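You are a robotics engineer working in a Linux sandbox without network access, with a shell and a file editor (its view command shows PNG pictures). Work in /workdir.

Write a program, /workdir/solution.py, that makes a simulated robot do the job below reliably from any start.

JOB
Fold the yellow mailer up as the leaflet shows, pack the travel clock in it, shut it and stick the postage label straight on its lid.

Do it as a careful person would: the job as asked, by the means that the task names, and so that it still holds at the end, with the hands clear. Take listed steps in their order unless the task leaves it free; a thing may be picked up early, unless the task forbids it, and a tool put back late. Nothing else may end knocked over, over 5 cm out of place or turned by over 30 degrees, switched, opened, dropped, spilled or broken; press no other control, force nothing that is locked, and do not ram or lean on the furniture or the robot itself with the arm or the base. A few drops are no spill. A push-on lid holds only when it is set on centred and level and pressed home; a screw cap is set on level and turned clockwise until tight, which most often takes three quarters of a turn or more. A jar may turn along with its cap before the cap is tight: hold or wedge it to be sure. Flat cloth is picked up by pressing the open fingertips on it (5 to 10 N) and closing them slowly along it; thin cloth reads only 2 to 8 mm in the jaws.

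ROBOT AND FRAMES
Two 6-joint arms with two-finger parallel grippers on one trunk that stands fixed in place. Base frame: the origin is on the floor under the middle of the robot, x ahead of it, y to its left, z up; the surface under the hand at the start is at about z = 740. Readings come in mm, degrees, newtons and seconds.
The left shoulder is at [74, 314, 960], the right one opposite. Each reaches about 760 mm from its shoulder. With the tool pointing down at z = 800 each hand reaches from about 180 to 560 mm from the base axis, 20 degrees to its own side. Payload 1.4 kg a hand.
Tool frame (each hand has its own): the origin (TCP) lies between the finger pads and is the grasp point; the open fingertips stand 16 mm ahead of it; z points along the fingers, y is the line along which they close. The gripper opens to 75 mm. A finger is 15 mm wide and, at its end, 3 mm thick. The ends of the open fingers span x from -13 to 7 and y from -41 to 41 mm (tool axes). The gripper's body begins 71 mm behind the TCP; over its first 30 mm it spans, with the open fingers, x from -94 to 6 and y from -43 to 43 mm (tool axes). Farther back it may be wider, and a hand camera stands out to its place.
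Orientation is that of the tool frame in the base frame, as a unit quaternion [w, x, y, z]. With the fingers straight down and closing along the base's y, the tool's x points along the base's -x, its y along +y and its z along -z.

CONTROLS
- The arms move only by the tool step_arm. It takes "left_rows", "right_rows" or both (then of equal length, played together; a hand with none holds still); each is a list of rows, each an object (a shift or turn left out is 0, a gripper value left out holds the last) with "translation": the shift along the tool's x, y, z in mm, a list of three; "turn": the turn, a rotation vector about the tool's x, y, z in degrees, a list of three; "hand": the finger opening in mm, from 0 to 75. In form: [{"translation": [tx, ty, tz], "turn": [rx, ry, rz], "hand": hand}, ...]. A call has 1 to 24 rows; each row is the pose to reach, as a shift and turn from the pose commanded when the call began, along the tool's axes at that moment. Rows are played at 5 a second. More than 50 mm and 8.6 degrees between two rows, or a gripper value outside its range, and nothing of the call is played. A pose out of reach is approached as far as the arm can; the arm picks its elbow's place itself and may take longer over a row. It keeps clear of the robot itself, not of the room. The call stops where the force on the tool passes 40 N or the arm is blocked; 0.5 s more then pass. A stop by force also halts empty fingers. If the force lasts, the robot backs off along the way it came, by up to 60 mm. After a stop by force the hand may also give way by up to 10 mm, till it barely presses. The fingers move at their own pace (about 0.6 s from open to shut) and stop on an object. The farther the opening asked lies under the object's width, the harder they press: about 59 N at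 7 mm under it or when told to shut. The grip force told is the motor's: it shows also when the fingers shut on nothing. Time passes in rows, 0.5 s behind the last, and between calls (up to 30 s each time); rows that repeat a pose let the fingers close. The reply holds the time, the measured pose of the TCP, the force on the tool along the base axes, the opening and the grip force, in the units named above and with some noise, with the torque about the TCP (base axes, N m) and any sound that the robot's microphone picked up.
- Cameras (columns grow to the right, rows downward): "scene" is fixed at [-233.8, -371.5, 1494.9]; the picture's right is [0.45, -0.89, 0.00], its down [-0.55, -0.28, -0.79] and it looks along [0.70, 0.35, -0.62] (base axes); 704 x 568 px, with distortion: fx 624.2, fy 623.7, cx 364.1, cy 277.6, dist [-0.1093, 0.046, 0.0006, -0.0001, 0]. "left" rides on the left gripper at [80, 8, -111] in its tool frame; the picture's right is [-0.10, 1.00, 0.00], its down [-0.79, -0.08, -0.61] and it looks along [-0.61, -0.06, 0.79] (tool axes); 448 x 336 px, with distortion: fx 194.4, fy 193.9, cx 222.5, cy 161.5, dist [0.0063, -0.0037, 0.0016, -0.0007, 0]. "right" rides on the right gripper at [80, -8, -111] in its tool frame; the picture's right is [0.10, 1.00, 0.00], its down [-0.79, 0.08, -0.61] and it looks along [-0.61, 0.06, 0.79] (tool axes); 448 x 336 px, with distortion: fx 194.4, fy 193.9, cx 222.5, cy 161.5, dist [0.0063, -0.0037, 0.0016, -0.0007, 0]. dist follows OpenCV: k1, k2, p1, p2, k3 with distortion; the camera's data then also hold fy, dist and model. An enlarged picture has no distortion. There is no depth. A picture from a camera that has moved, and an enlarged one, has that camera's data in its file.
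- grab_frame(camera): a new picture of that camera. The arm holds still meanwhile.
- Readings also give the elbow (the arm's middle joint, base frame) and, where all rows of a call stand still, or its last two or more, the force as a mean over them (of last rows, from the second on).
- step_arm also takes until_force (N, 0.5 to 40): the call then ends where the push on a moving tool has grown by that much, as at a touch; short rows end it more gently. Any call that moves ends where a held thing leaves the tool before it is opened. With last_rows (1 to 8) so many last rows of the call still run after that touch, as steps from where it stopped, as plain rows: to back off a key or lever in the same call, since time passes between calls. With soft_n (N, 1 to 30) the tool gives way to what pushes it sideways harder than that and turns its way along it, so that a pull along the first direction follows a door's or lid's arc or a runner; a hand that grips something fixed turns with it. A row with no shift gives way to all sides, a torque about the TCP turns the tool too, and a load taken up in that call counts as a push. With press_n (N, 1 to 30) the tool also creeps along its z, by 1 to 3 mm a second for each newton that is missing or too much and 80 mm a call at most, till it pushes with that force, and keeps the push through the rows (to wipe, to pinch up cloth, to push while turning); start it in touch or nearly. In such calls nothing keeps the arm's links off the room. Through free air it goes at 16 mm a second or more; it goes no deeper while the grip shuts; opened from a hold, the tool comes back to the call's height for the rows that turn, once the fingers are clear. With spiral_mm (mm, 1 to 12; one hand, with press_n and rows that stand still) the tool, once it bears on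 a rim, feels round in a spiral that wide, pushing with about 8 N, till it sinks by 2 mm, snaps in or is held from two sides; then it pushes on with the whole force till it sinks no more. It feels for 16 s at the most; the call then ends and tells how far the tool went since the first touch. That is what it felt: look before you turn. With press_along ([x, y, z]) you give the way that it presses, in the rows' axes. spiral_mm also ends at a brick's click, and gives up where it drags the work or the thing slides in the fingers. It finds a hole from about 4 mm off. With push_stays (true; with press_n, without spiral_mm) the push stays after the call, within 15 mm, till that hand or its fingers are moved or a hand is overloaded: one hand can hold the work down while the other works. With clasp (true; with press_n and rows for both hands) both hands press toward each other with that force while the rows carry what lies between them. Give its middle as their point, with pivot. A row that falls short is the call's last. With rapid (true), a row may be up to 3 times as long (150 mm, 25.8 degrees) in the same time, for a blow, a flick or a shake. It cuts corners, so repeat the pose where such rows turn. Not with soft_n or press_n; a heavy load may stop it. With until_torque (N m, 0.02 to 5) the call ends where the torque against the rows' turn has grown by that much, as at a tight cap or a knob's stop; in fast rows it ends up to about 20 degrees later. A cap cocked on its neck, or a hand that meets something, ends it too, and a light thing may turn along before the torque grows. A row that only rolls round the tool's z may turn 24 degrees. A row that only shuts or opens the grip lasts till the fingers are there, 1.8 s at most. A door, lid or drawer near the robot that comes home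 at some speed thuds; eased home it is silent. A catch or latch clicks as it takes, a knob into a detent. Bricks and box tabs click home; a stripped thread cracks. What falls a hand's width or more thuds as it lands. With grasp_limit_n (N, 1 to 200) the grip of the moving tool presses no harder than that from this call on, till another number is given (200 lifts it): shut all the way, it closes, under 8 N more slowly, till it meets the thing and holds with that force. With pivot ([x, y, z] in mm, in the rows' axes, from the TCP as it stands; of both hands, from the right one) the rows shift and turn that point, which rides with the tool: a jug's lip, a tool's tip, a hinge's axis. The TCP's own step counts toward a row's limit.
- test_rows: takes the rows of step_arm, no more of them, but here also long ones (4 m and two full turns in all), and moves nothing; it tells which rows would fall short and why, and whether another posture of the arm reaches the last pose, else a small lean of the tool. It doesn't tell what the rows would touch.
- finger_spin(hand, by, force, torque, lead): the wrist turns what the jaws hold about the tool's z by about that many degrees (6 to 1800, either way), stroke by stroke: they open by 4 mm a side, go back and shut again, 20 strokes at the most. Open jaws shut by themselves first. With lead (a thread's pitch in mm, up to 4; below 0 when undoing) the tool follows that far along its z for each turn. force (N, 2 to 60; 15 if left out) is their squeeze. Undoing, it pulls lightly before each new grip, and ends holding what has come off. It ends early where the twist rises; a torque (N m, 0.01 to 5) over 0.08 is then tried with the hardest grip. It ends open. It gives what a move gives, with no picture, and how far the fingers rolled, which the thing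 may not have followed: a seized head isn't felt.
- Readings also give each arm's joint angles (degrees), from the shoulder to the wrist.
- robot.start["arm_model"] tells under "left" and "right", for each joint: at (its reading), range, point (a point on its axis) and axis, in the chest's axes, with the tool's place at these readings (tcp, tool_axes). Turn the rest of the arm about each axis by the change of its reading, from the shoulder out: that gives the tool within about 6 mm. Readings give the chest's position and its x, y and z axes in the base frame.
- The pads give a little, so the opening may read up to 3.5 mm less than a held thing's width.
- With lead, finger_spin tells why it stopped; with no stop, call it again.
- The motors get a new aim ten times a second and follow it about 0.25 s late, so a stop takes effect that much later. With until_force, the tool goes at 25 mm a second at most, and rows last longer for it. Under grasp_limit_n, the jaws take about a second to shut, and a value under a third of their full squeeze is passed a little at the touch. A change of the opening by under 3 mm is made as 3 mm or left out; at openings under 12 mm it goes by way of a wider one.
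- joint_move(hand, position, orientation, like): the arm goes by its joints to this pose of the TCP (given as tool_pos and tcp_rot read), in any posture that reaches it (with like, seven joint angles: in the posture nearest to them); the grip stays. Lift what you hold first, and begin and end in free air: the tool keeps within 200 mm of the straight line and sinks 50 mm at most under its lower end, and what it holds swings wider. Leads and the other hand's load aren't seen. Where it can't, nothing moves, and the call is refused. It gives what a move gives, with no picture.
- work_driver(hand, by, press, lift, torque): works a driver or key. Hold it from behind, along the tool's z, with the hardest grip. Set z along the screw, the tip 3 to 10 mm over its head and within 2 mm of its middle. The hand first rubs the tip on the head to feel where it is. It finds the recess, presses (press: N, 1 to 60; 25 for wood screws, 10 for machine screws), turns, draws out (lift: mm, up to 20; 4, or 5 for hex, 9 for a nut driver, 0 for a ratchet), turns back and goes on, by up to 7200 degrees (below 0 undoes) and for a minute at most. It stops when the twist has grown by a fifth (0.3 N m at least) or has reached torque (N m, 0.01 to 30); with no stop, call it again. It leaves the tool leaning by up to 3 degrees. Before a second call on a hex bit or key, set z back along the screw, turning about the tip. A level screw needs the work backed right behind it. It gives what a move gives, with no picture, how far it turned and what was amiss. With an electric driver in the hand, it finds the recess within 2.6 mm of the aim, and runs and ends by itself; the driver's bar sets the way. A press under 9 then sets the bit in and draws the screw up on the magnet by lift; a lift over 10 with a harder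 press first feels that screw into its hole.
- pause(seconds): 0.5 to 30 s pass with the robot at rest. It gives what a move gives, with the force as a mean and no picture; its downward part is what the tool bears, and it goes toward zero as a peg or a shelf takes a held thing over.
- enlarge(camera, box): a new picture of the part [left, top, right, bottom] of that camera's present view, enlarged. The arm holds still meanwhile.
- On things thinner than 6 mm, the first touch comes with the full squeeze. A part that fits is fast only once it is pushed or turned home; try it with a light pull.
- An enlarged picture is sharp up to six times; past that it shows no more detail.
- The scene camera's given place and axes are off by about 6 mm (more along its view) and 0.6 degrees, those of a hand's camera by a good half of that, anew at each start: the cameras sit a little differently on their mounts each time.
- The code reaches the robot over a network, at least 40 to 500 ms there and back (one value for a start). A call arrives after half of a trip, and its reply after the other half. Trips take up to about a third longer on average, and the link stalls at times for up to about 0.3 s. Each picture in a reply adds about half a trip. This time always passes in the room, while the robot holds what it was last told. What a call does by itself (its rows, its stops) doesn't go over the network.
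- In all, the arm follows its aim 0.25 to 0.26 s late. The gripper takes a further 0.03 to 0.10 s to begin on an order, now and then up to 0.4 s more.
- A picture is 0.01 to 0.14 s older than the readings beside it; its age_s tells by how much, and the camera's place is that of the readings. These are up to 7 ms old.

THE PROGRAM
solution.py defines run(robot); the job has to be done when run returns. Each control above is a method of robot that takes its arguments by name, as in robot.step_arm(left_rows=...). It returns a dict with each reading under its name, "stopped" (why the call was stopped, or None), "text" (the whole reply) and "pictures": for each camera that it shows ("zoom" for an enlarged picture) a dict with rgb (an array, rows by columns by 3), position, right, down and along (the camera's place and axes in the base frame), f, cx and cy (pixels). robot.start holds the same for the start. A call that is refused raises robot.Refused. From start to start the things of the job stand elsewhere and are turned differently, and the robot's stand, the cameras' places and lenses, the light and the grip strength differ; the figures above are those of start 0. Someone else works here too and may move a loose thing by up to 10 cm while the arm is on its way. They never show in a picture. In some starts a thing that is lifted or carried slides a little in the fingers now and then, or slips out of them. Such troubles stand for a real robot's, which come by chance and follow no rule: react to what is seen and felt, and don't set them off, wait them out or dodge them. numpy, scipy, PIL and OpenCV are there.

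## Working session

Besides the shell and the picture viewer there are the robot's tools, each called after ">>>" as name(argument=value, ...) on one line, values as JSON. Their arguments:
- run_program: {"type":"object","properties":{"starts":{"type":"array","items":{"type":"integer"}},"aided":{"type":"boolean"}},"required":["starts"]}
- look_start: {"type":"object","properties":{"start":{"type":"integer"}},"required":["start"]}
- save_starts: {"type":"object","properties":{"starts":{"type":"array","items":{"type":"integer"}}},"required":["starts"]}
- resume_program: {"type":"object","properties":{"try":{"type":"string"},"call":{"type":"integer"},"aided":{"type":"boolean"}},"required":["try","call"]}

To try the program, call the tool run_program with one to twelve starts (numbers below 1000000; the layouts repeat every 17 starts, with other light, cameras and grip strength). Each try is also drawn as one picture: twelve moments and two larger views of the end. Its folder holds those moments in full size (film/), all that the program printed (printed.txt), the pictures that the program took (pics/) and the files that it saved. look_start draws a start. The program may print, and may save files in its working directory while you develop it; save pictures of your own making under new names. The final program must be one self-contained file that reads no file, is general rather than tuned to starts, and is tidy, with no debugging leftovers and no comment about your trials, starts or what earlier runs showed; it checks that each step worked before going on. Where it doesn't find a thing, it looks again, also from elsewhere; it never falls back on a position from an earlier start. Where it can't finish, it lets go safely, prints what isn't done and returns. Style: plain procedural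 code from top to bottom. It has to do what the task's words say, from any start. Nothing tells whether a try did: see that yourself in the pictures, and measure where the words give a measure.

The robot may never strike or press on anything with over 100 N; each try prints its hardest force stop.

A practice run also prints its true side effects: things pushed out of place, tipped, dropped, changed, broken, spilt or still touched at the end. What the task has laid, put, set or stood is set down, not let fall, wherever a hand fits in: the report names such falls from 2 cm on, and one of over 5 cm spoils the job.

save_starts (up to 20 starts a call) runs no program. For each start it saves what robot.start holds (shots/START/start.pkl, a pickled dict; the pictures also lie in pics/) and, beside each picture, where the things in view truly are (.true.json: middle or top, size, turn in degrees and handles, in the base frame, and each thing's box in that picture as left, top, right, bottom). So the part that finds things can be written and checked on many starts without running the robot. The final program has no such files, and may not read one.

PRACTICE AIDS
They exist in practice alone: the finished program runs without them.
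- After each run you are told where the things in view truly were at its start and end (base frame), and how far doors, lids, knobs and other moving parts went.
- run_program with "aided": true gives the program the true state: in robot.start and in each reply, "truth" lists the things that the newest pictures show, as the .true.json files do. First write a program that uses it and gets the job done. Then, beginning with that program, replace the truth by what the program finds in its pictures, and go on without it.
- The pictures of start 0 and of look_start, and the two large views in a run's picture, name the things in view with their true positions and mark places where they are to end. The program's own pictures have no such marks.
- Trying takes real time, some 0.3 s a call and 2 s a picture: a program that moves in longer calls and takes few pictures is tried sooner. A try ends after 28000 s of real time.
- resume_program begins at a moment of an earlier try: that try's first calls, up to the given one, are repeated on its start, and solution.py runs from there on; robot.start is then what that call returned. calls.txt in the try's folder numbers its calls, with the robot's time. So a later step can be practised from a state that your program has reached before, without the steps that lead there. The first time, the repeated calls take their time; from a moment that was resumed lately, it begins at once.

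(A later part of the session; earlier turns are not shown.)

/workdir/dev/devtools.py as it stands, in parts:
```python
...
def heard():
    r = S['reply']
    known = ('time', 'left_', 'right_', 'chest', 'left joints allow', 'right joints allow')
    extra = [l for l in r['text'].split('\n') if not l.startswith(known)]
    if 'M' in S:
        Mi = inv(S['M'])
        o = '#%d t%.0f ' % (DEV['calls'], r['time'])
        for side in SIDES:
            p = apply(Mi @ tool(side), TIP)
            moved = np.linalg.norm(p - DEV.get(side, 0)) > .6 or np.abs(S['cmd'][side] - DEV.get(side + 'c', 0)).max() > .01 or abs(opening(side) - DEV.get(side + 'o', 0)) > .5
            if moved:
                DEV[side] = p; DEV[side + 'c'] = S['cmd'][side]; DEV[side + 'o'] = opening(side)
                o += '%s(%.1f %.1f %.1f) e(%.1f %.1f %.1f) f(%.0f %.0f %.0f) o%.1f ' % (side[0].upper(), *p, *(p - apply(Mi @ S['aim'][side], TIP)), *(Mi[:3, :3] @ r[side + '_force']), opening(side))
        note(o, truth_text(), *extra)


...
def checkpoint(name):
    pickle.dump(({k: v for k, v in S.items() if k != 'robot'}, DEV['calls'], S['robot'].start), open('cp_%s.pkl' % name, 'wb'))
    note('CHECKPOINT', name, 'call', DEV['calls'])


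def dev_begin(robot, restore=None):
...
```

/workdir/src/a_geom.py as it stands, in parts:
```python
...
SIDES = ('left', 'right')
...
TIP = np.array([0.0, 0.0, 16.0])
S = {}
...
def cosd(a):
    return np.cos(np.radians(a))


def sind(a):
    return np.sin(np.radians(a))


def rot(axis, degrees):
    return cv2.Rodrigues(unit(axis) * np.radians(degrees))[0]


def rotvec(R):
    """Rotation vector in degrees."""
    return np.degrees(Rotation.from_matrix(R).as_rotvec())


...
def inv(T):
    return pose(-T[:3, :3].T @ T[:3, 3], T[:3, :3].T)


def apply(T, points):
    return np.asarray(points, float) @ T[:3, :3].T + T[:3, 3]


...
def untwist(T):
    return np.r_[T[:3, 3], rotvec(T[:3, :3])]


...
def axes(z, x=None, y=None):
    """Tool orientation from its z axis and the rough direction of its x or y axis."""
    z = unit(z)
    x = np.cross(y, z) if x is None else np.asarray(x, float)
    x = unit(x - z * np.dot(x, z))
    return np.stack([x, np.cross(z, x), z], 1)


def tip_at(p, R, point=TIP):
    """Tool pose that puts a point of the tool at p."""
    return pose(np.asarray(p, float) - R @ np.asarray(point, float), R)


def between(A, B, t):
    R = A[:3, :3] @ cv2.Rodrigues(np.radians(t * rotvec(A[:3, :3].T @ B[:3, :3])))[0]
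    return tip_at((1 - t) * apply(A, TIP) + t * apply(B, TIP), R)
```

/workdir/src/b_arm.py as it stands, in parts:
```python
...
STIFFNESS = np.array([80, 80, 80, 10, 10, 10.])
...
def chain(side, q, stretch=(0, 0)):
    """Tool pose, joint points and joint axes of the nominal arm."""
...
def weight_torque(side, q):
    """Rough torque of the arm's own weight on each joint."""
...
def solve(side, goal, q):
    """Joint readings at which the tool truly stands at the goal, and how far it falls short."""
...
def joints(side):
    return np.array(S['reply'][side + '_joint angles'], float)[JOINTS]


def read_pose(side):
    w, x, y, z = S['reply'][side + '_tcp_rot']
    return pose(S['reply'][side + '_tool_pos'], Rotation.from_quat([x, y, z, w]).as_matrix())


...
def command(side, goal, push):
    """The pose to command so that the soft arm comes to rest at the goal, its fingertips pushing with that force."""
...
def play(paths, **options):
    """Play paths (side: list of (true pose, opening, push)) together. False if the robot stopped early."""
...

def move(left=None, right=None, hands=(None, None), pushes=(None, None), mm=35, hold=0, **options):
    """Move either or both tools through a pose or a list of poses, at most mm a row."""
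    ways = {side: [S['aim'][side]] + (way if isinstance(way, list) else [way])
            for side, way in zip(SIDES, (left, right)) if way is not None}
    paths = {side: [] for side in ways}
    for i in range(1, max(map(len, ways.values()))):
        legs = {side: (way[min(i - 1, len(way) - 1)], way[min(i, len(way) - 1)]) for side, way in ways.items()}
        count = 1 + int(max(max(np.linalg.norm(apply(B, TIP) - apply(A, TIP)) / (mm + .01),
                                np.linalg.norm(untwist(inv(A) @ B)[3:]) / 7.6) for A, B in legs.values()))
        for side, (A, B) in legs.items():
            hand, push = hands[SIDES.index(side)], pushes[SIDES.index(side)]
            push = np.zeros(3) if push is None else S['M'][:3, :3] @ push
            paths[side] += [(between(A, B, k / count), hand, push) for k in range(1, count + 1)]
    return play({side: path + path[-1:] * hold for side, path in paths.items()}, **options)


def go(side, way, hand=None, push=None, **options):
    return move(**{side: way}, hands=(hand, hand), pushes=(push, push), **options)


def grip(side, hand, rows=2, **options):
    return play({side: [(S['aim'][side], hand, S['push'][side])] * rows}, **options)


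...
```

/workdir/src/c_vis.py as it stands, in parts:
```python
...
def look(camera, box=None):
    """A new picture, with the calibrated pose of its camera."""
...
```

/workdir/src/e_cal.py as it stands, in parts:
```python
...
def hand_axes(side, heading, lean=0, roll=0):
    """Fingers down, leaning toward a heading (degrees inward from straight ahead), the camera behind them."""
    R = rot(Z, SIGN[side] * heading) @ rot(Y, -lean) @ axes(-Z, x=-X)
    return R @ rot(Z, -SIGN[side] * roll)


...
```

View /workdir/pics/m.png

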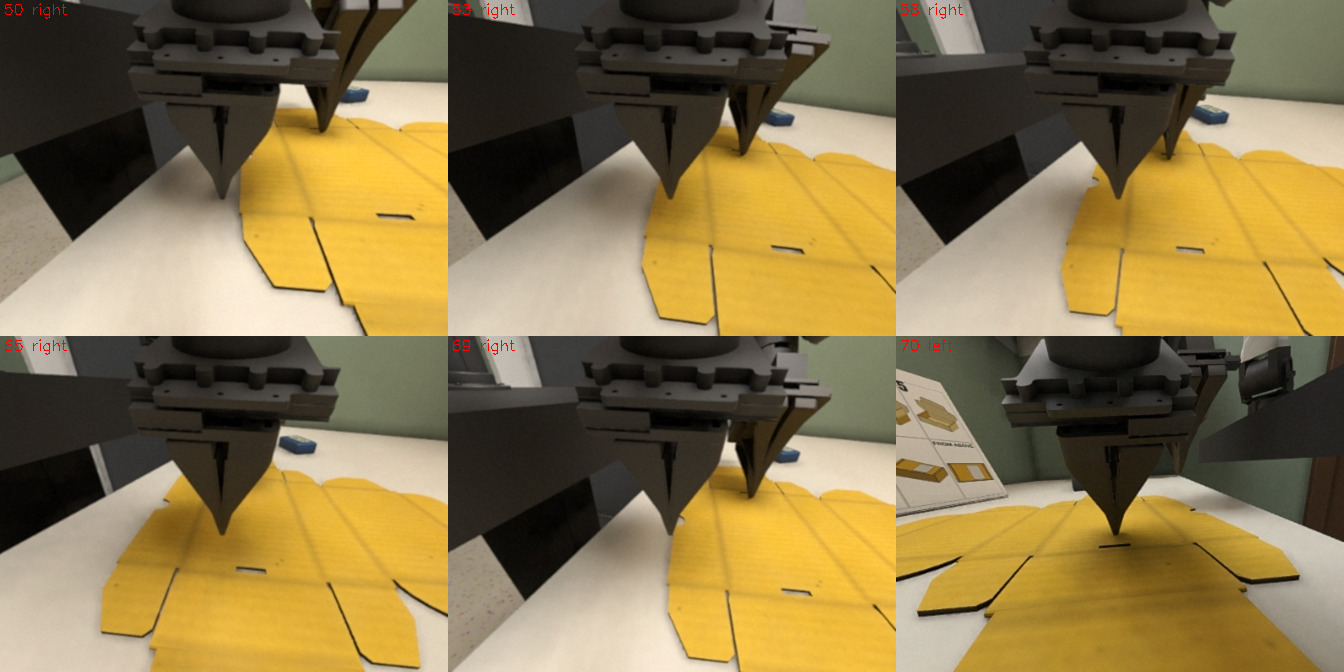

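```bash
cd /workdir; python3 - <<'EOF'
s=open('/workdir/src/b_arm.py').read()
a=s.index('def move('); b=s.index('def go(')
s=s[:a]+'''def move(left=None, right=None, hands=(None, None), pushes=(None, None), mm=35, rows=1, hold=0, **options):
    """Move either or both tools through a pose or a list of poses, at most mm a row and at least rows a leg.

    A pose in a list may be a tuple (pose, push) or (pose, push, opening). Pushes are in the mailer's axes."""
    ways = {}
    for side, way, hand, push in zip(SIDES, (left, right), hands, pushes):
        if way is not None:
            ways[side] = [(S['aim'][side], S['push'][side], None)]
            for stop in way if isinstance(way, list) else [way]:
                T, force, gap = (stop + (hand,))[:3] if isinstance(stop, tuple) else (stop, push, hand)
                ways[side].append((T, np.zeros(3) if force is None else S['M'][:3, :3] @ force, gap))
    paths = {side: [] for side in ways}
    for i in range(1, max(map(len, ways.values()))):
        legs = {side: (way[min(i - 1, len(way) - 1)], way[min(i, len(way) - 1)]) for side, way in ways.items()}
        count = max(rows, 1 + int(max(max(np.linalg.norm(apply(b[0], TIP) - apply(a[0], TIP)) / (mm + .01),
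                                          np.linalg.norm(untwist(inv(a[0]) @ b[0])[3:]) / 7.6) for a, b in legs.values())))
        for side, (a, b) in legs.items():
            paths[side] += [(between(a[0], b[0], t), b[2], a[1] + t * (b[1] - a[1])) for t in np.arange(1, count + 1) / count]
    return play({side: path + path[-1:] * hold for side, path in paths.items()}, **options)


'''+s[b:]
open('/workdir/src/b_arm.py','w').write(s)
EOF
cat > dev/x.py <<'EOF'
def at(side,p,heading=90,lean=0,roll=0,point=TIP):
    return S['M']@tip_at(p,rot(Z,90)@hand_axes(side,heading,lean,roll),point)
def run(robot):
    dev_begin(robot,('005_start16','cal'))
    S['push']={s:np.zeros(3) for s in SIDES}
    C=[6.5,0,17.4]
    L=lambda p: at('left',p,90,40,0,C)
    R=lambda p: at('right',p,90,15,0,C)
    move([L([-40,0,100]),L([-40,0,8])],[R([70,-110,100]),R([70,-104,10])],hands=(75,0))
    move([L([-40,0,2]),(L([-40,0,3]),-8*Z)],R([70,-104,0]),mm=3,rows=3)
    go('right',R([70,-102,0]),push=3*Y,rows=4)
    for z in (1,2,3,5):
        go('right',R([70,-102,z]),push=3*Y,rows=2)
    look('right')
    for a in (10,20,35,50,70,90):
        go('right',R([70,-51.5-2-47*cosd(a),1+46*sind(a)]),push=3*np.array([0,cosd(a),-sind(a)])*cosd(a),mm=5)
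        if a in (20,90): look('right')
    go('right',R([70,-100,30]),mm=10)
    grip('right',0,10)
    for a in (90,110,130,150):
        go('right',R([70,-51.5-4*sind(a)-36*cosd(a),1.5-4*cosd(a)+36*sind(a)]),mm=8)
    look('right')
    go('right',[R([70,-50,45]),R([70,-100,40])],mm=10)
    grip('right',0,10)
    S['reply']=S['robot'].pause(seconds=10); heard()
    look('right');look('left')
    checkpoint('a')
EOF
./mk
```

```text
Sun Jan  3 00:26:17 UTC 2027
```

>>> resume_program(try="005_start16", call=43, aided=true)

```text
start 16: the program ran to its end; ended at 105 s after 28 calls; force stops 0; side effects: lp mailer is still touched; picture: runs/009_start16/film.png
truly, at the start (base frame, mm): yellow mailer middle [342.0, 1.0, 741.0], turned -77.0 degrees; travel clock middle [382.0, 288.0, 752.0], turned -53.0 degrees; yellow mailer inside top [346.0, 2.0, 743.0], turned -77.0 degrees; postage label middle [431.0, -357.0, 815.0], turned -65.0 degrees; yellow mailer right front ear middle [295.0, -120.0, 741.0], turned to -0.0 degrees (shut 90.0, open 0.0); yellow mailer right outer wall middle [368.0, -108.0, 741.0], turned to -0.0 degrees (shut 90.0, open 0.0); yellow mailer right wall top middle [374.0, -135.0, 741.0], turned to 0.0 degrees (shut 90.0, open 0.0); yellow mailer right inner wall middle [380.0, -161.0, 741.0], turned to 0.0 degrees (shut 90.0, open 0.0); yellow mailer front wall middle [269.0, -16.0, 741.0], turned to 0.0 degrees (shut 90.0, open 0.0); yellow mailer right back ear middle [439.0, -86.0, 741.0], turned to 0.0 degrees (shut 90.0, open 0.0); yellow mailer back wall middle [416.0, 19.0, 741.0], turned to -0.0 degrees (shut 90.0, open 0.0); yellow mailer right lid wing middle [510.0, -55.0, 741.0], turned to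 0.0 degrees (shut 90.0, open 0.0); yellow mailer left front ear middle [245.0, 88.0, 741.0], turned to -0.0 degrees (shut 90.0, open 0.0); yellow mailer left outer wall middle [316.0, 111.0, 741.0], turned to -0.0 degrees (shut 90.0, open 0.0); yellow mailer lid middle [488.0, 36.0, 741.0], turned to -0.0 degrees (shut 90.0, open 0.0); label feeder middle [469.0, -340.0, 777.0], turned -65.0 degrees
truly, at the end (base frame, mm): yellow mailer middle [343.0, 2.0, 741.0], turned -76.0 degrees; travel clock middle [382.0, 288.0, 752.0], turned -53.0 degrees; yellow mailer inside top [347.0, 3.0, 743.0], turned -76.0 degrees; postage label middle [431.0, -357.0, 815.0], turned -65.0 degrees; yellow mailer left outer wall middle [316.0, 111.0, 742.0], turned to 0.0 degrees (shut 90.0, open 0.0); yellow mailer right front ear middle [296.0, -119.0, 742.0], turned to 0.0 degrees (shut 90.0, open 0.0); yellow mailer back wall middle [416.0, 20.0, 741.0], turned to 0.0 degrees (shut 90.0, open 0.0); yellow mailer front wall middle [270.0, -16.0, 742.0], turned to 0.9 degrees (shut 90.0, open 0.0); yellow mailer left wall top middle [310.0, 138.0, 742.0], turned to -0.0 degrees (shut 90.0, open 0.0); yellow mailer left back ear middle [389.0, 124.0, 742.0], turned to 0.0 degrees (shut 90.0, open 0.0); yellow mailer left front ear middle [245.0, 89.0, 742.0], turned to 0.0 degrees (shut 90.0, open 0.0); yellow mailer right outer wall middle [369.0, -107.0, 742.0], turned to 0.0 degrees (shut 90.0, open 0.0); yellow mailer left inner wall middle [303.0, 164.0, 742.0], turned to -0.0 degrees (shut 90.0, open 0.0); yellow mailer right wall top middle [376.0, -134.0, 742.0], turned to -0.0 degrees (shut 90.0, open 0.0); yellow mailer right inner wall middle [382.0, -159.0, 742.0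], turned to -0.0 degrees (shut 90.0, open 0.0); yellow mailer lid middle [488.0, 38.0, 741.0], turned to -0.0 degrees (shut 90.0, open 0.0)
truly, parts that move: yellow mailer right front ear turns from 90 (shut) to 0 (open) degrees: -0 at the start, -0 to -0 on the way, 0 at the end; yellow mailer right outer wall turns from 90 (shut) to 0 (open) degrees: -0 at the start, -0 to -0 on the way, 0 at the end; yellow mailer right wall top turns from 90 (shut) to 0 (open) degrees: 0 at the start, 0 to 0 on the way, -0 at the end; yellow mailer right inner wall turns from 90 (shut) to 0 (open) degrees: 0 at the start, 0 to 0 on the way, -0 at the end; yellow mailer front wall turns from 90 (shut) to 0 (open) degrees: 0 at the start, 0 to 4.3 on the way, 0.9 at the end; yellow mailer right back ear turns from 90 (shut) to 0 (open) degrees: 0 at the start, 0 to 0 on the way, 0 at the end; yellow mailer back wall turns from 90 (shut) to 0 (open) degrees: -0 at the start, -0 to -0 on the way, 0 at the end; yellow mailer right lid wing turns from 90 (shut) to 0 (open) degrees: 0 at the start, 0 to 0 on the way, 0 at the end
```

```bash
cd /workdir; ./nt; ./show
```

```text
runs/009_start16
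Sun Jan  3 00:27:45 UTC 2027
#44 t64 L(-35.2 -0.9 14.1) e(0.8 -0.9 0.9) f(-0 0 1) o74.9 R(64.4 -103.4 13.1) e(0.3 0.6 0.1) f(0 0 0) o0.0  M 342 1 741 y-77 t0 | 
#45 t66 L(-38.2 -1.9 7.0) e(-2.2 -1.9 -1.3) f(3 0 5) o74.9 R(64.6 -104.0 3.6) e(0.5 0.0 0.5) f(0 -1 4) o0.0  M 342 1 741 y-77 t0 | 
#46 t67 R(64.8 -99.7 3.9) e(0.7 2.3 0.8) f(-0 -3 1) o0.0  M 342 2 741 y-76 t0 | 
#47 t68 R(64.5 -99.4 4.4) e(0.5 2.6 0.3) f(0 -2 0) o0.0  M 342 2 741 y-76 t0 | 
#48 t69 R(64.6 -99.3 4.9) e(0.5 2.7 -0.1) f(0 -3 -1) o0.0  M 342 2 741 y-76 t0 | F=1
#49 t70 R(64.5 -99.2 5.7) e(0.4 2.8 -0.3) f(0 -2 -1) o0.0  M 342 2 741 y-76 t0 | F=2
#50 t71 R(64.6 -99.1 7.9) e(0.5 2.9 -0.2) f(0 -1 -2) o0.0  M 342 2 741 y-76 t0 | F=4
#52 t72 R(62.2 -89.4 13.8) e(-1.9 10.4 1.8) f(1 -1 -1) o0.0  M 343 2 741 y-76 t0 | F=1
#53 t73 L(-38.2 -3.3 6.7) e(-2.3 -3.3 -1.6) f(1 -1 8) o74.9 R(61.4 -81.9 23.0) e(-2.7 15.7 3.2) f(0 -2 0) o0.0  M 343 2 741 y-76 t0 | F=1
#55 t74 L(-38.4 -2.7 6.9) e(-2.5 -2.7 -1.4) f(-0 1 6) o74.9 R(61.0 -79.7 32.5) e(-3.0 12.3 2.0) f(2 -3 -1) o0.0  M 343 2 741 y-76 t0 | F=1
#56 t76 R(61.6 -75.1 40.2) e(-2.5 8.7 0.9) f(-0 -1 -0) o0.0  M 343 2 741 y-76 t0 | F=1
#57 t77 R(64.4 -67.8 46.8) e(0.3 1.8 -0.5) f(0 -1 0) o0.0  M 343 2 741 y-76 t0 | F=1
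#58 t79 R(64.6 -52.9 50.0) e(0.5 0.6 -0.0) f(1 -2 0) o0.0  M 343 2 741 y-76 t0 | F=1
#60 t80 R(64.5 -99.3 33.9) e(0.4 0.7 0.9) f(0 1 -1) o0.0  M 343 2 741 y-76 t0 | F=1
#61 t83  M 343 2 741 y-76 t0 | F=1
#62 t85 R(63.4 -55.1 41.0) e(-0.7 0.4 0.5) f(0 -1 -0) o0.0  M 343 2 741 y-76 t0 | F=1
#63 t86 R(63.5 -42.5 40.3) e(-0.6 0.4 0.5) f(-0 -0 1) o0.0  M 343 2 741 y-76 t0 | F=1
#64 t87 R(64.4 -31.7 35.5) e(0.3 -0.3 0.8) f(-1 -1 0) o0.0  M 343 2 741 y-76 t0 | F=1
#65 t88 R(63.8 -26.7 31.2) e(-0.3 -4.4 5.2) f(1 -2 2) o0.0  M 343 2 741 y-76 t0 | F=1
#67 t91 R(64.4 -98.9 43.6) e(0.4 1.1 0.5) f(-0 0 0) o0.0  M 343 2 741 y-76 t0 | F=1
#68 t94  M 343 2 741 y-76 t0 | F=1
#69 t104  M 343 2 741 y-76 t0 | F=1
CHECKPOINT a call 71
```

View /workdir/pics/m.png

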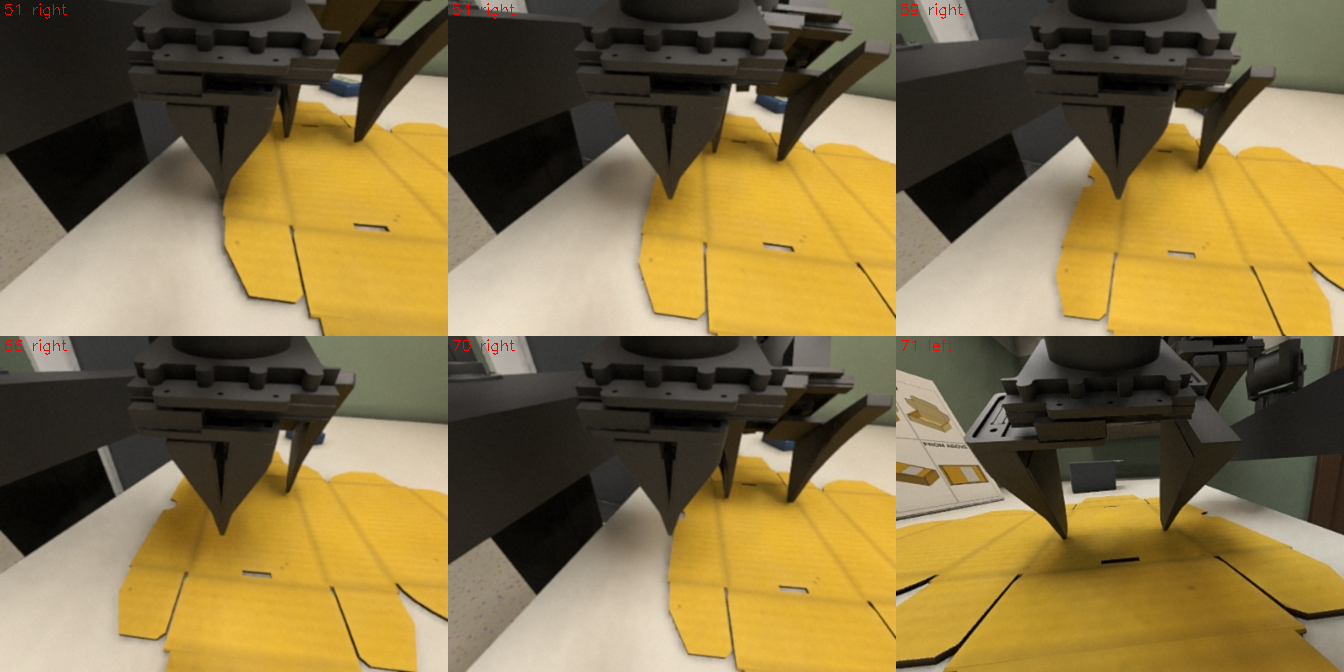

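```bash
cd /workdir; cat >> src/b_arm.py <<'EOF'
def felt(side):
    """The force that the fingertips put on what they touch, from how far the joints trail their command."""
    q = joints(side)
    T, p, a = chain(side, q)
    now, cmd = read_pose(side), S['cmd'][side]
    jac = np.c_[np.radians(np.cross(a, now[:3, 3] - p)), a].T
    behind = np.linalg.solve(jac, np.r_[cmd[:3, 3] - now[:3, 3], rotvec(cmd[:3, :3] @ now[:3, :3].T)])
    behind -= S['lag'][side][1] * weight_torque(side, q) + S['lag'][side][2]
    give = np.degrees(np.cross(a, apply(T, TIP) - p) / 1000 / STIFFNESS[:, None])
    return S['M'][:3, :3].T @ np.linalg.lstsq(give, behind, rcond=None)[0]


EOF
python3 - <<'EOF'
s=open('/workdir/dev/devtools.py').read()
s=s.replace("f(%.0f %.0f %.0f)","f(%.1f %.1f %.1f)").replace("*(Mi[:3, :3] @ r[side + '_force'])","*felt(side)")
open('/workdir/dev/devtools.py','w').write(s)
EOF
cat > dev/x.py <<'EOF'
def at(side,p,heading=90,lean=0,roll=0,point=TIP,tilt=0):
    return S['M']@tip_at(p,rot(X,tilt)@rot(Z,90)@hand_axes(side,heading,lean,roll),point)
def run(robot):
    dev_begin(robot,('005_start16','cal'))
    S['push']={s:np.zeros(3) for s in SIDES}
    C=[6.5,0,17.4]
    L=lambda p: at('left',p,90,40,0,C)
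    R=lambda p,t=30: at('right',p,90,15,0,C,t)
    move([L([-55,0,100]),L([-55,0,8])],[R([40,-110,100]),R([40,-104,10])],hands=(75,0))
    move([L([-55,0,2]),(L([-55,0,3]),-12*Z)],R([40,-104,1]),mm=3,rows=3)
    go('right',R([40,-102,1]),push=5*Y,rows=4)
    for z in (2,4,6):
        go('right',R([40,-102,z]),push=5*Y,rows=2)
    for a in (10,20,35,50,70,90):
        go('right',R([40,-51.5-2-47*cosd(a),1+46*sind(a)]),push=5*np.array([0,cosd(a),-sind(a)])*cosd(a),mm=5)
        if a in (20,90): look('right')
    go('right',R([40,-110,30]),mm=10)
    grip('right',0,10)
    go('right',R([40,-110,5]),mm=10)
    for a in (20,50,70,90,110,130,150):
        go('right',R([40,-51.5-4*sind(a)-36*cosd(a),1.5-4*cosd(a)+36*sind(a)]),mm=8)
    look('right')
    go('right',[R([40,-50,45]),R([40,-100,40])],mm=10)
    grip('right',0,10)
    S['reply']=S['robot'].pause(seconds=10); heard()
    look('right');look('left')
    checkpoint('a')
EOF
./mk
```

```text
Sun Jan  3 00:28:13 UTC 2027
```

>>> resume_program(try="005_start16", call=43, aided=true)

```text
start 16: the program ran to its end; ended at 103 s after 30 calls; force stops 0; side effects: none; picture: runs/010_start16/film.png
truly, at the start (base frame, mm): yellow mailer middle [342.0, 1.0, 741.0], turned -77.0 degrees; travel clock middle [382.0, 288.0, 752.0], turned -53.0 degrees; yellow mailer inside top [346.0, 2.0, 743.0], turned -77.0 degrees; postage label middle [431.0, -357.0, 815.0], turned -65.0 degrees; yellow mailer right front ear middle [295.0, -120.0, 741.0], turned to -0.0 degrees (shut 90.0, open 0.0); yellow mailer right outer wall middle [368.0, -108.0, 741.0], turned to -0.0 degrees (shut 90.0, open 0.0); yellow mailer right wall top middle [374.0, -135.0, 741.0], turned to 0.0 degrees (shut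 90.0, open 0.0); yellow mailer right inner wall middle [380.0, -161.0, 741.0], turned to 0.0 degrees (shut 90.0, open 0.0); yellow mailer front wall middle [269.0, -16.0, 741.0], turned to 0.0 degrees (shut 90.0, open 0.0); yellow mailer right back ear middle [439.0, -86.0, 741.0], turned to 0.0 degrees (shut 90.0, open 0.0); yellow mailer back wall middle [416.0, 19.0, 741.0], turned to -0.0 degrees (shut 90.0, open 0.0); yellow mailer right lid wing middle [510.0, -55.0, 741.0], turned to 0.0 degrees (shut 90.0, open 0.0); yellow mailer left front ear middle [245.0, 88.0, 741.0], turned to -0.0 degrees (shut 90.0, open 0.0); yellow mailer left outer wall middle [316.0, 111.0, 741.0], turned to -0.0 degrees (shut 90.0, open 0.0); yellow mailer lid middle [488.0, 36.0, 741.0], turned to -0.0 degrees (shut 90.0, open 0.0); label feeder middle [469.0, -340.0, 777.0], turned -65.0 degrees
truly, at the end (base frame, mm): yellow mailer middle [342.0, 1.0, 741.0], turned -77.0 degrees; travel clock middle [382.0, 288.0, 752.0], turned -53.0 degrees; yellow mailer inside top [346.0, 2.0, 743.0], turned -77.0 degrees; postage label middle [431.0, -357.0, 815.0], turned -65.0 degrees; yellow mailer front wall middle [269.0, -16.0, 741.0], turned to 0.0 degrees (shut 90.0, open 0.0); yellow mailer left outer wall middle [316.0, 111.0, 741.0], turned to -0.0 degrees (shut 90.0, open 0.0); yellow mailer right front ear middle [295.0, -120.0, 741.0], turned to -0.0 degrees (shut 90.0, open 0.0); yellow mailer left wall top middle [310.0, 137.0, 741.0], turned to -0.0 degrees (shut 90.0, open 0.0); yellow mailer left front ear middle [245.0, 88.0, 741.0], turned to -0.0 degrees (shut 90.0, open 0.0); yellow mailer left back ear middle [390.0, 123.0, 741.0], turned to 0.0 degrees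 (shut 90.0, open 0.0); yellow mailer back wall middle [416.0, 19.0, 741.0], turned to -0.0 degrees (shut 90.0, open 0.0); yellow mailer left inner wall middle [304.0, 163.0, 741.0], turned to 0.0 degrees (shut 90.0, open 0.0); yellow mailer right outer wall middle [368.0, -108.0, 741.0], turned to -0.0 degrees (shut 90.0, open 0.0); yellow mailer right wall top middle [374.0, -135.0, 741.0], turned to 0.0 degrees (shut 90.0, open 0.0); yellow mailer left lid wing middle [467.0, 128.0, 741.0], turned to 0.0 degrees (shut 90.0, open 0.0); yellow mailer right inner wall middle [380.0, -161.0, 741.0], turned to 0.0 degrees (shut 90.0, open 0.0)
truly, parts that move: yellow mailer right front ear turns from 90 (shut) to 0 (open) degrees: -0 at the start, -0 to -0 on the way, -0 at the end; yellow mailer right outer wall turns from 90 (shut) to 0 (open) degrees: -0 at the start, -0 to -0 on the way, -0 at the end; yellow mailer right wall top turns from 90 (shut) to 0 (open) degrees: 0 at the start, 0 to 0 on the way, 0 at the end; yellow mailer right inner wall turns from 90 (shut) to 0 (open) degrees: 0 at the start, 0 to 0 on the way, 0 at the end; yellow mailer front wall turns from 90 (shut) to 0 (open) degrees: 0 at the start, 0 to 0 on the way, 0 at the end; yellow mailer right back ear turns from 90 (shut) to 0 (open) degrees: 0 at the start, 0 to 0 on the way, 0 at the end; yellow mailer back wall turns from 90 (shut) to 0 (open) degrees: -0 at the start, -0 to -0 on the way, -0 at the end; yellow mailer right lid wing turns from 90 (shut) to 0 (open) degrees: 0 at the start, 0 to 0 on the way, 0 at the end
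```

```bash
cd /workdir; ./nt; ./show
```

```text
runs/010_start16
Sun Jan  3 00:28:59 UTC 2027
#44 t64 L(-51.2 -0.3 74.4) e(-0.2 -0.3 61.2) f(49.3 12.0 -63.2) o74.9 R(34.9 -110.6 100.3) e(0.8 -5.1 87.7) f(-24.5 85.3 -111.2) o0.0  M 342 1 741 y-77 t0 |  right hand out of reach, approached as far
STOPPED None
#45 t67 L(-51.2 -3.8 42.9) e(-0.3 -3.8 34.6) f(10.4 2.3 -13.7) o74.9 R(35.9 -110.4 62.1) e(1.8 -4.9 58.5) f(-7.3 27.2 -37.2) o0.0  M 342 1 741 y-77 t0 |  right hand out of reach, approached as far as 
STOPPED None
#46 t68 L(-51.2 -3.8 42.9) e(0.0 0.0 0.0) f(-0.0 0.1 -0.1) o74.9 R(35.9 -110.4 62.1) e(1.8 -6.9 58.5) f(-18.9 77.5 -98.4) o0.0  M 342 1 741 y-77 t0 |  right hand out of reach, approached as far as the
STOPPED None
#47 t69 R(35.9 -110.4 62.1) e(1.8 -6.9 57.5) f(-18.6 76.4 -96.9) o0.0  M 342 1 741 y-77 t0 |  right hand out of reach, approached as far as the arm can: row 1 (row 1: the arm would meet the robot's bo
STOPPED None
#48 t70 R(35.9 -110.4 62.1) e(1.8 -6.9 55.5) f(-18.0 74.1 -93.8) o0.0  M 342 1 741 y-77 t0 |  right hand out of reach, approached as far as the arm can: row 1 (row 1: the arm would meet the robot's bo
STOPPED None
#49 t70 R(35.9 -110.4 62.1) e(1.8 -6.9 53.5) f(-17.4 71.8 -90.7) o0.0  M 342 1 741 y-77 t0 |  right hand out of reach, approached as far as the arm can: row 1 (row 1: the arm would meet the robot's bo
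STOPPED None
#50 t71 R(35.9 -110.4 62.1) e(1.8 -9.1 50.5) f(-16.9 69.8 -89.3) o0.0  M 342 1 741 y-77 t0 |  right hand out of reach, approached as far as the arm can: row 1 (row 1: the arm would meet the robot's bo
STOPPED None
#51 t72 R(35.9 -110.4 62.1) e(1.8 -11.2 42.7) f(-15.0 62.1 -80.5) o0.0  M 342 1 741 y-77 t0 |  right hand out of reach, approached as far as the arm can: row 1 (row 1: the arm would meet the robot's b
STOPPED None
#53 t73 R(35.9 -110.4 62.1) e(1.8 -16.9 32.1) f(-12.9 52.8 -70.7) o0.0  M 342 1 741 y-77 t0 |  right hand out of reach, approached as far as the arm can: row 1 (row 1: the arm would meet the robot's b
STOPPED None
#54 t74 R(36.6 -101.5 51.7) e(2.5 -16.3 12.8) f(-6.7 29.6 -41.5) o0.0  M 342 1 741 y-77 t0 |  right hand out of reach, approached as far as the arm can: row 3 (row 3: the arm would meet the robot's bo
STOPPED None
#55 t75 R(36.6 -101.5 51.7) e(2.5 -30.5 4.8) f(-6.4 28.0 -42.2) o0.0  M 342 1 741 y-77 t0 |  right hand out of reach, approached as far as the arm can: row 1 (row 1: the arm would meet the robot's bod
STOPPED None
#56 t76 R(35.3 -97.1 51.1) e(1.2 -42.1 1.4) f(-7.2 30.8 -46.2) o0.0  M 342 1 741 y-77 t0 |  right hand out of reach, approached as far as the arm can: row 2 (row 2: the arm would meet the robot's body
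STOPPED None
#58 t77 R(35.3 -97.1 51.1) e(1.2 14.4 18.4) f(-3.4 13.4 -15.9) o0.0  M 342 1 741 y-77 t0 |  right hand out of reach, approached as far as the arm can: row 1 (row 1: the arm would meet the robot's body
STOPPED None
#59 t80 R(35.3 -97.1 51.1) e(0.0 0.0 0.0) f(0.1 0.9 -1.3) o0.0  M 342 1 741 y-77 t0 | 
#60 t81 R(35.3 -97.1 51.1) e(1.2 14.4 43.4) f(-10.8 42.0 -54.3) o0.0  M 342 1 741 y-77 t0 |  right hand out of reach, approached as far as the arm can: row 1 (row 1: the arm would meet the robot's bod
STOPPED None
#61 t82 R(35.3 -97.1 51.1) e(1.2 -8.9 38.4) f(-13.3 51.8 -70.9) o0.0  M 342 1 741 y-77 t0 |  right hand out of reach, approached as far as the arm can: row 1 (row 1: the arm would meet the robot's bod
STOPPED None
#62 t82 R(35.3 -97.1 51.1) e(1.2 -17.9 21.9) f(-9.8 38.9 -54.3) o0.0  M 342 1 741 y-77 t0 |  right hand out of reach, approached as far as the arm can: row 1 (row 1: the arm would meet the robot's bod
STOPPED None
#63 t83 R(35.3 -97.1 51.1) e(1.2 -28.0 14.5) f(-9.1 36.8 -52.7) o0.0  M 342 1 741 y-77 t0 |  right hand out of reach, approached as far as the arm can: row 1 (row 1: the arm would meet the robot's bod
STOPPED None
#64 t84 R(35.3 -97.1 51.1) e(1.2 -40.1 10.9) f(-9.8 40.5 -58.9) o0.0  M 342 1 741 y-77 t0 |  right hand out of reach, approached as far as the arm can: row 1 (row 1: the arm would meet the robot's bod
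STOPPED None
#65 t85 R(35.3 -97.1 51.1) e(1.2 -52.7 11.7) f(-11.9 49.4 -72.4) o0.0  M 342 1 741 y-77 t0 |  right hand out of reach, approached as far as the arm can: row 1 (row 1: the arm would meet the robot's bo
STOPPED None
#66 t86 R(35.3 -97.1 51.1) e(1.2 -64.2 16.8) f(-15.0 62.6 -91.4) o0.0  M 342 1 741 y-77 t0 |  right hand out of reach, approached as far as the arm can: row 1 (row 1: the arm would meet the robot's bo
STOPPED None
#67 t87 R(35.3 -97.1 51.1) e(1.2 -73.3 25.5) f(-19.0 78.4 -113.7) o0.0  M 342 1 741 y-77 t0 |  right hand out of reach, approached as far as the arm can: row 1 (row 1: the arm would meet the robot's b
STOPPED None
#69 t90 R(31.9 -80.1 44.4) e(-2.2 21.5 1.8) f(2.9 -13.2 20.1) o0.0  M 342 1 741 y-77 t0 |  right hand out of reach, approached as far as the arm can: row 10 (row 10: the arm would meet the robot's bod
STOPPED None
#70 t92 R(31.5 -80.3 45.9) e(-0.4 -0.3 1.5) f(-0.1 0.2 -0.4) o0.0  M 342 1 741 y-77 t0 | 
#71 t103  M 342 1 741 y-77 t0 | 
CHECKPOINT a call 73
```

View /workdir/pics/m.png

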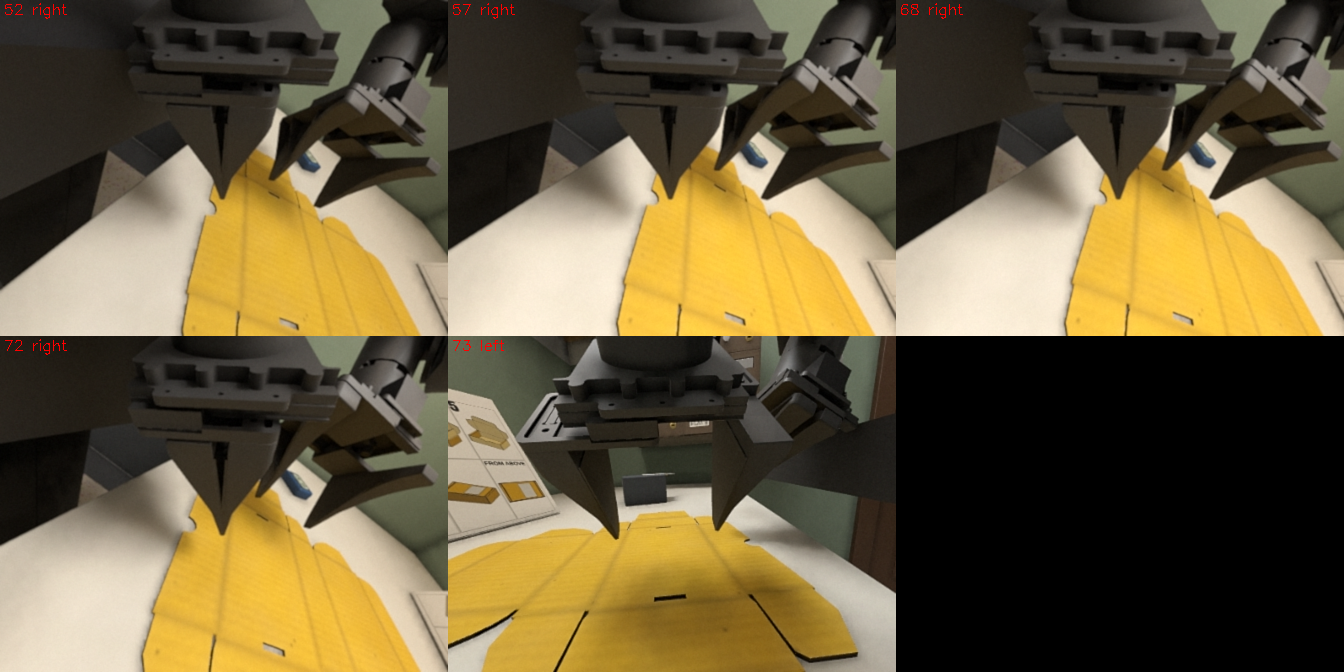

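```bash
cd /workdir && ls -la . src dev runs && wc -l src/*.py dev/*.py && cat mk nt show
```

```text
.:
total 76
drwxr-xr-x  8 agent agent  4096 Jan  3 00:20 .
drwxr-xr-x 22 root  root   4096 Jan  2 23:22 ..
drwxr-xr-x  2 agent agent  4096 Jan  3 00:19 dev
-rwxr-xr-x  1 agent agent   125 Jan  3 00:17 mk
-rwxr-xr-x  1 agent agent   197 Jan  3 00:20 nt
drwxr-xr-x  2 agent agent  4096 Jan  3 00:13 pics
drwxr-xr-x 13 agent agent  4096 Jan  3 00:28 runs
drwxr-xr-x 19 agent agent  4096 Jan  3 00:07 shots
-rwxr-xr-x  1 agent agent   583 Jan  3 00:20 show
-rw-r--r--  1 agent agent 31645 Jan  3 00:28 solution.py
drwxr-xr-x  2 agent agent  4096 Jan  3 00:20 src
drwxr-xr-x  3 agent agent  4096 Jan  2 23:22 start0

dev:
total 7608
drwxr-xr-x 2 agent agent    4096 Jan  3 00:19 .
drwxr-xr-x 8 agent agent    4096 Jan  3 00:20 ..
-rw-r--r-- 1 agent agent    2877 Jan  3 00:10 base.py
-rw-r--r-- 1 agent agent   71041 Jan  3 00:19 caldata.pkl
-rw-r--r-- 1 agent agent    3542 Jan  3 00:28 devtools.py
-rw-r--r-- 1 agent agent    2022 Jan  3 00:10 e1.py
-rw-r--r-- 1 agent agent    1051 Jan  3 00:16 kin.py
-rw-r--r-- 1 agent agent    1097 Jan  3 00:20 m.py
-rw-r--r-- 1 agent agent    1157 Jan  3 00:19 m2.py
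-rw-r--r-- 1 agent agent    1275 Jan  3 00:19 off.py
-rw-r--r-- 1 agent agent 7660928 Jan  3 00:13 rect.npy
-rw-r--r-- 1 agent agent     992 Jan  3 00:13 rect.py
-rw-r--r-- 1 agent agent     712 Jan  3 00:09 util.py
-rw-r--r-- 1 agent agent    3035 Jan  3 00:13 vis0.py
-rw-r--r-- 1 agent agent    1245 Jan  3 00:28 x.py

runs:
total 52
drwxr-xr-x 13 agent agent 4096 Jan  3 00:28 .
drwxr-xr-x  8 agent agent 4096 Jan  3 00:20 ..
drwxr-xr-x  4 agent agent 4096 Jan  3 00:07 002_start0
drwxr-xr-x  4 agent agent 4096 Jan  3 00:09 003_start4
drwxr-xr-x  4 agent agent 4096 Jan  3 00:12 004_start4
drwxr-xr-x  5 agent agent 4096 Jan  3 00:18 005_start16
drwxr-xr-x  5 agent agent 4096 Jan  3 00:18 005_start8
drwxr-xr-x  5 agent agent 4096 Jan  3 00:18 005_start9
drwxr-xr-x  5 agent agent 4096 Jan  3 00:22 006_start16
drwxr-xr-x  3 agent agent 4096 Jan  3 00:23 007_start16
drwxr-xr-x  5 agent agent 4096 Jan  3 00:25 008_start16
drwxr-xr-x  5 agent agent 4096 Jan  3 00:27 009_start16
drwxr-xr-x  5 agent agent 4096 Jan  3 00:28 010_start16

src:
total 44
drwxr-xr-x 2 agent agent  4096 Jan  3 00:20 .
drwxr-xr-x 8 agent agent  4096 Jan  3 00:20 ..
-rw-r--r-- 1 agent agent  2344 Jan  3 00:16 a_geom.py
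-rw-r--r-- 1 agent agent 10144 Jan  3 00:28 b_arm.py
-rw-r--r-- 1 agent agent  2314 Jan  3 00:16 c_vis.py
-rw-r--r-- 1 agent agent  6616 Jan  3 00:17 d_blank.py
-rw-r--r-- 1 agent agent  5440 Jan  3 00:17 e_cal.py
  103 src/a_geom.py
  219 src/b_arm.py
   57 src/c_vis.py
  134 src/d_blank.py
  112 src/e_cal.py
   98 dev/base.py
   92 dev/devtools.py
   33 dev/e1.py
   22 dev/kin.py
   15 dev/m.py
   16 dev/m2.py
   20 dev/off.py
   19 dev/rect.py
   15 dev/util.py
   42 dev/vis0.py
   27 dev/x.py
 1024 total
#!/bin/bash
cd /workdir; cat src/[a-y]_*.py dev/devtools.py dev/${1:-x}.py > solution.py; python3 -c "import solution"; date
#!/bin/bash
cd /workdir; d=$(ls -d runs/* | tail -1); [ -n "$1" ] && d=$(ls -d runs/$(printf %03d $1)_start${2:-*} | head -1); echo $d; date; cat $d/notes.txt | cut -c1-200; tail -5 $d/printed.txt
#!/usr/bin/env python3
import sys; sys.path.insert(0,'/workdir/dev')
from off import *
a=sys.argv[1:]+[None]*5
V=views(a[0],'*'+(a[1] or '').replace('all',''))
if a[2]: 
    lo,hi=map(int,a[2].split('-')); V=[v for v in V if lo<=v['n']<=hi]
cols=int(a[3] or 3); w=int(a[4] or 448)
ims=[]
for v in V:
    im=cv2.resize(v['rgb'],(w,w*3//4),interpolation=cv2.INTER_AREA if v['rgb'].shape[1]>w else cv2.INTER_CUBIC)
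    if v['name']!='scene': im=im[::-1,::-1].copy()
    cv2.putText(im,'%d %s'%(v['n'],v['name']),(3,14),0,.5,(255,0,0),1); ims.append(im)
save(montage(ims,cols,w,w*3//4))
```

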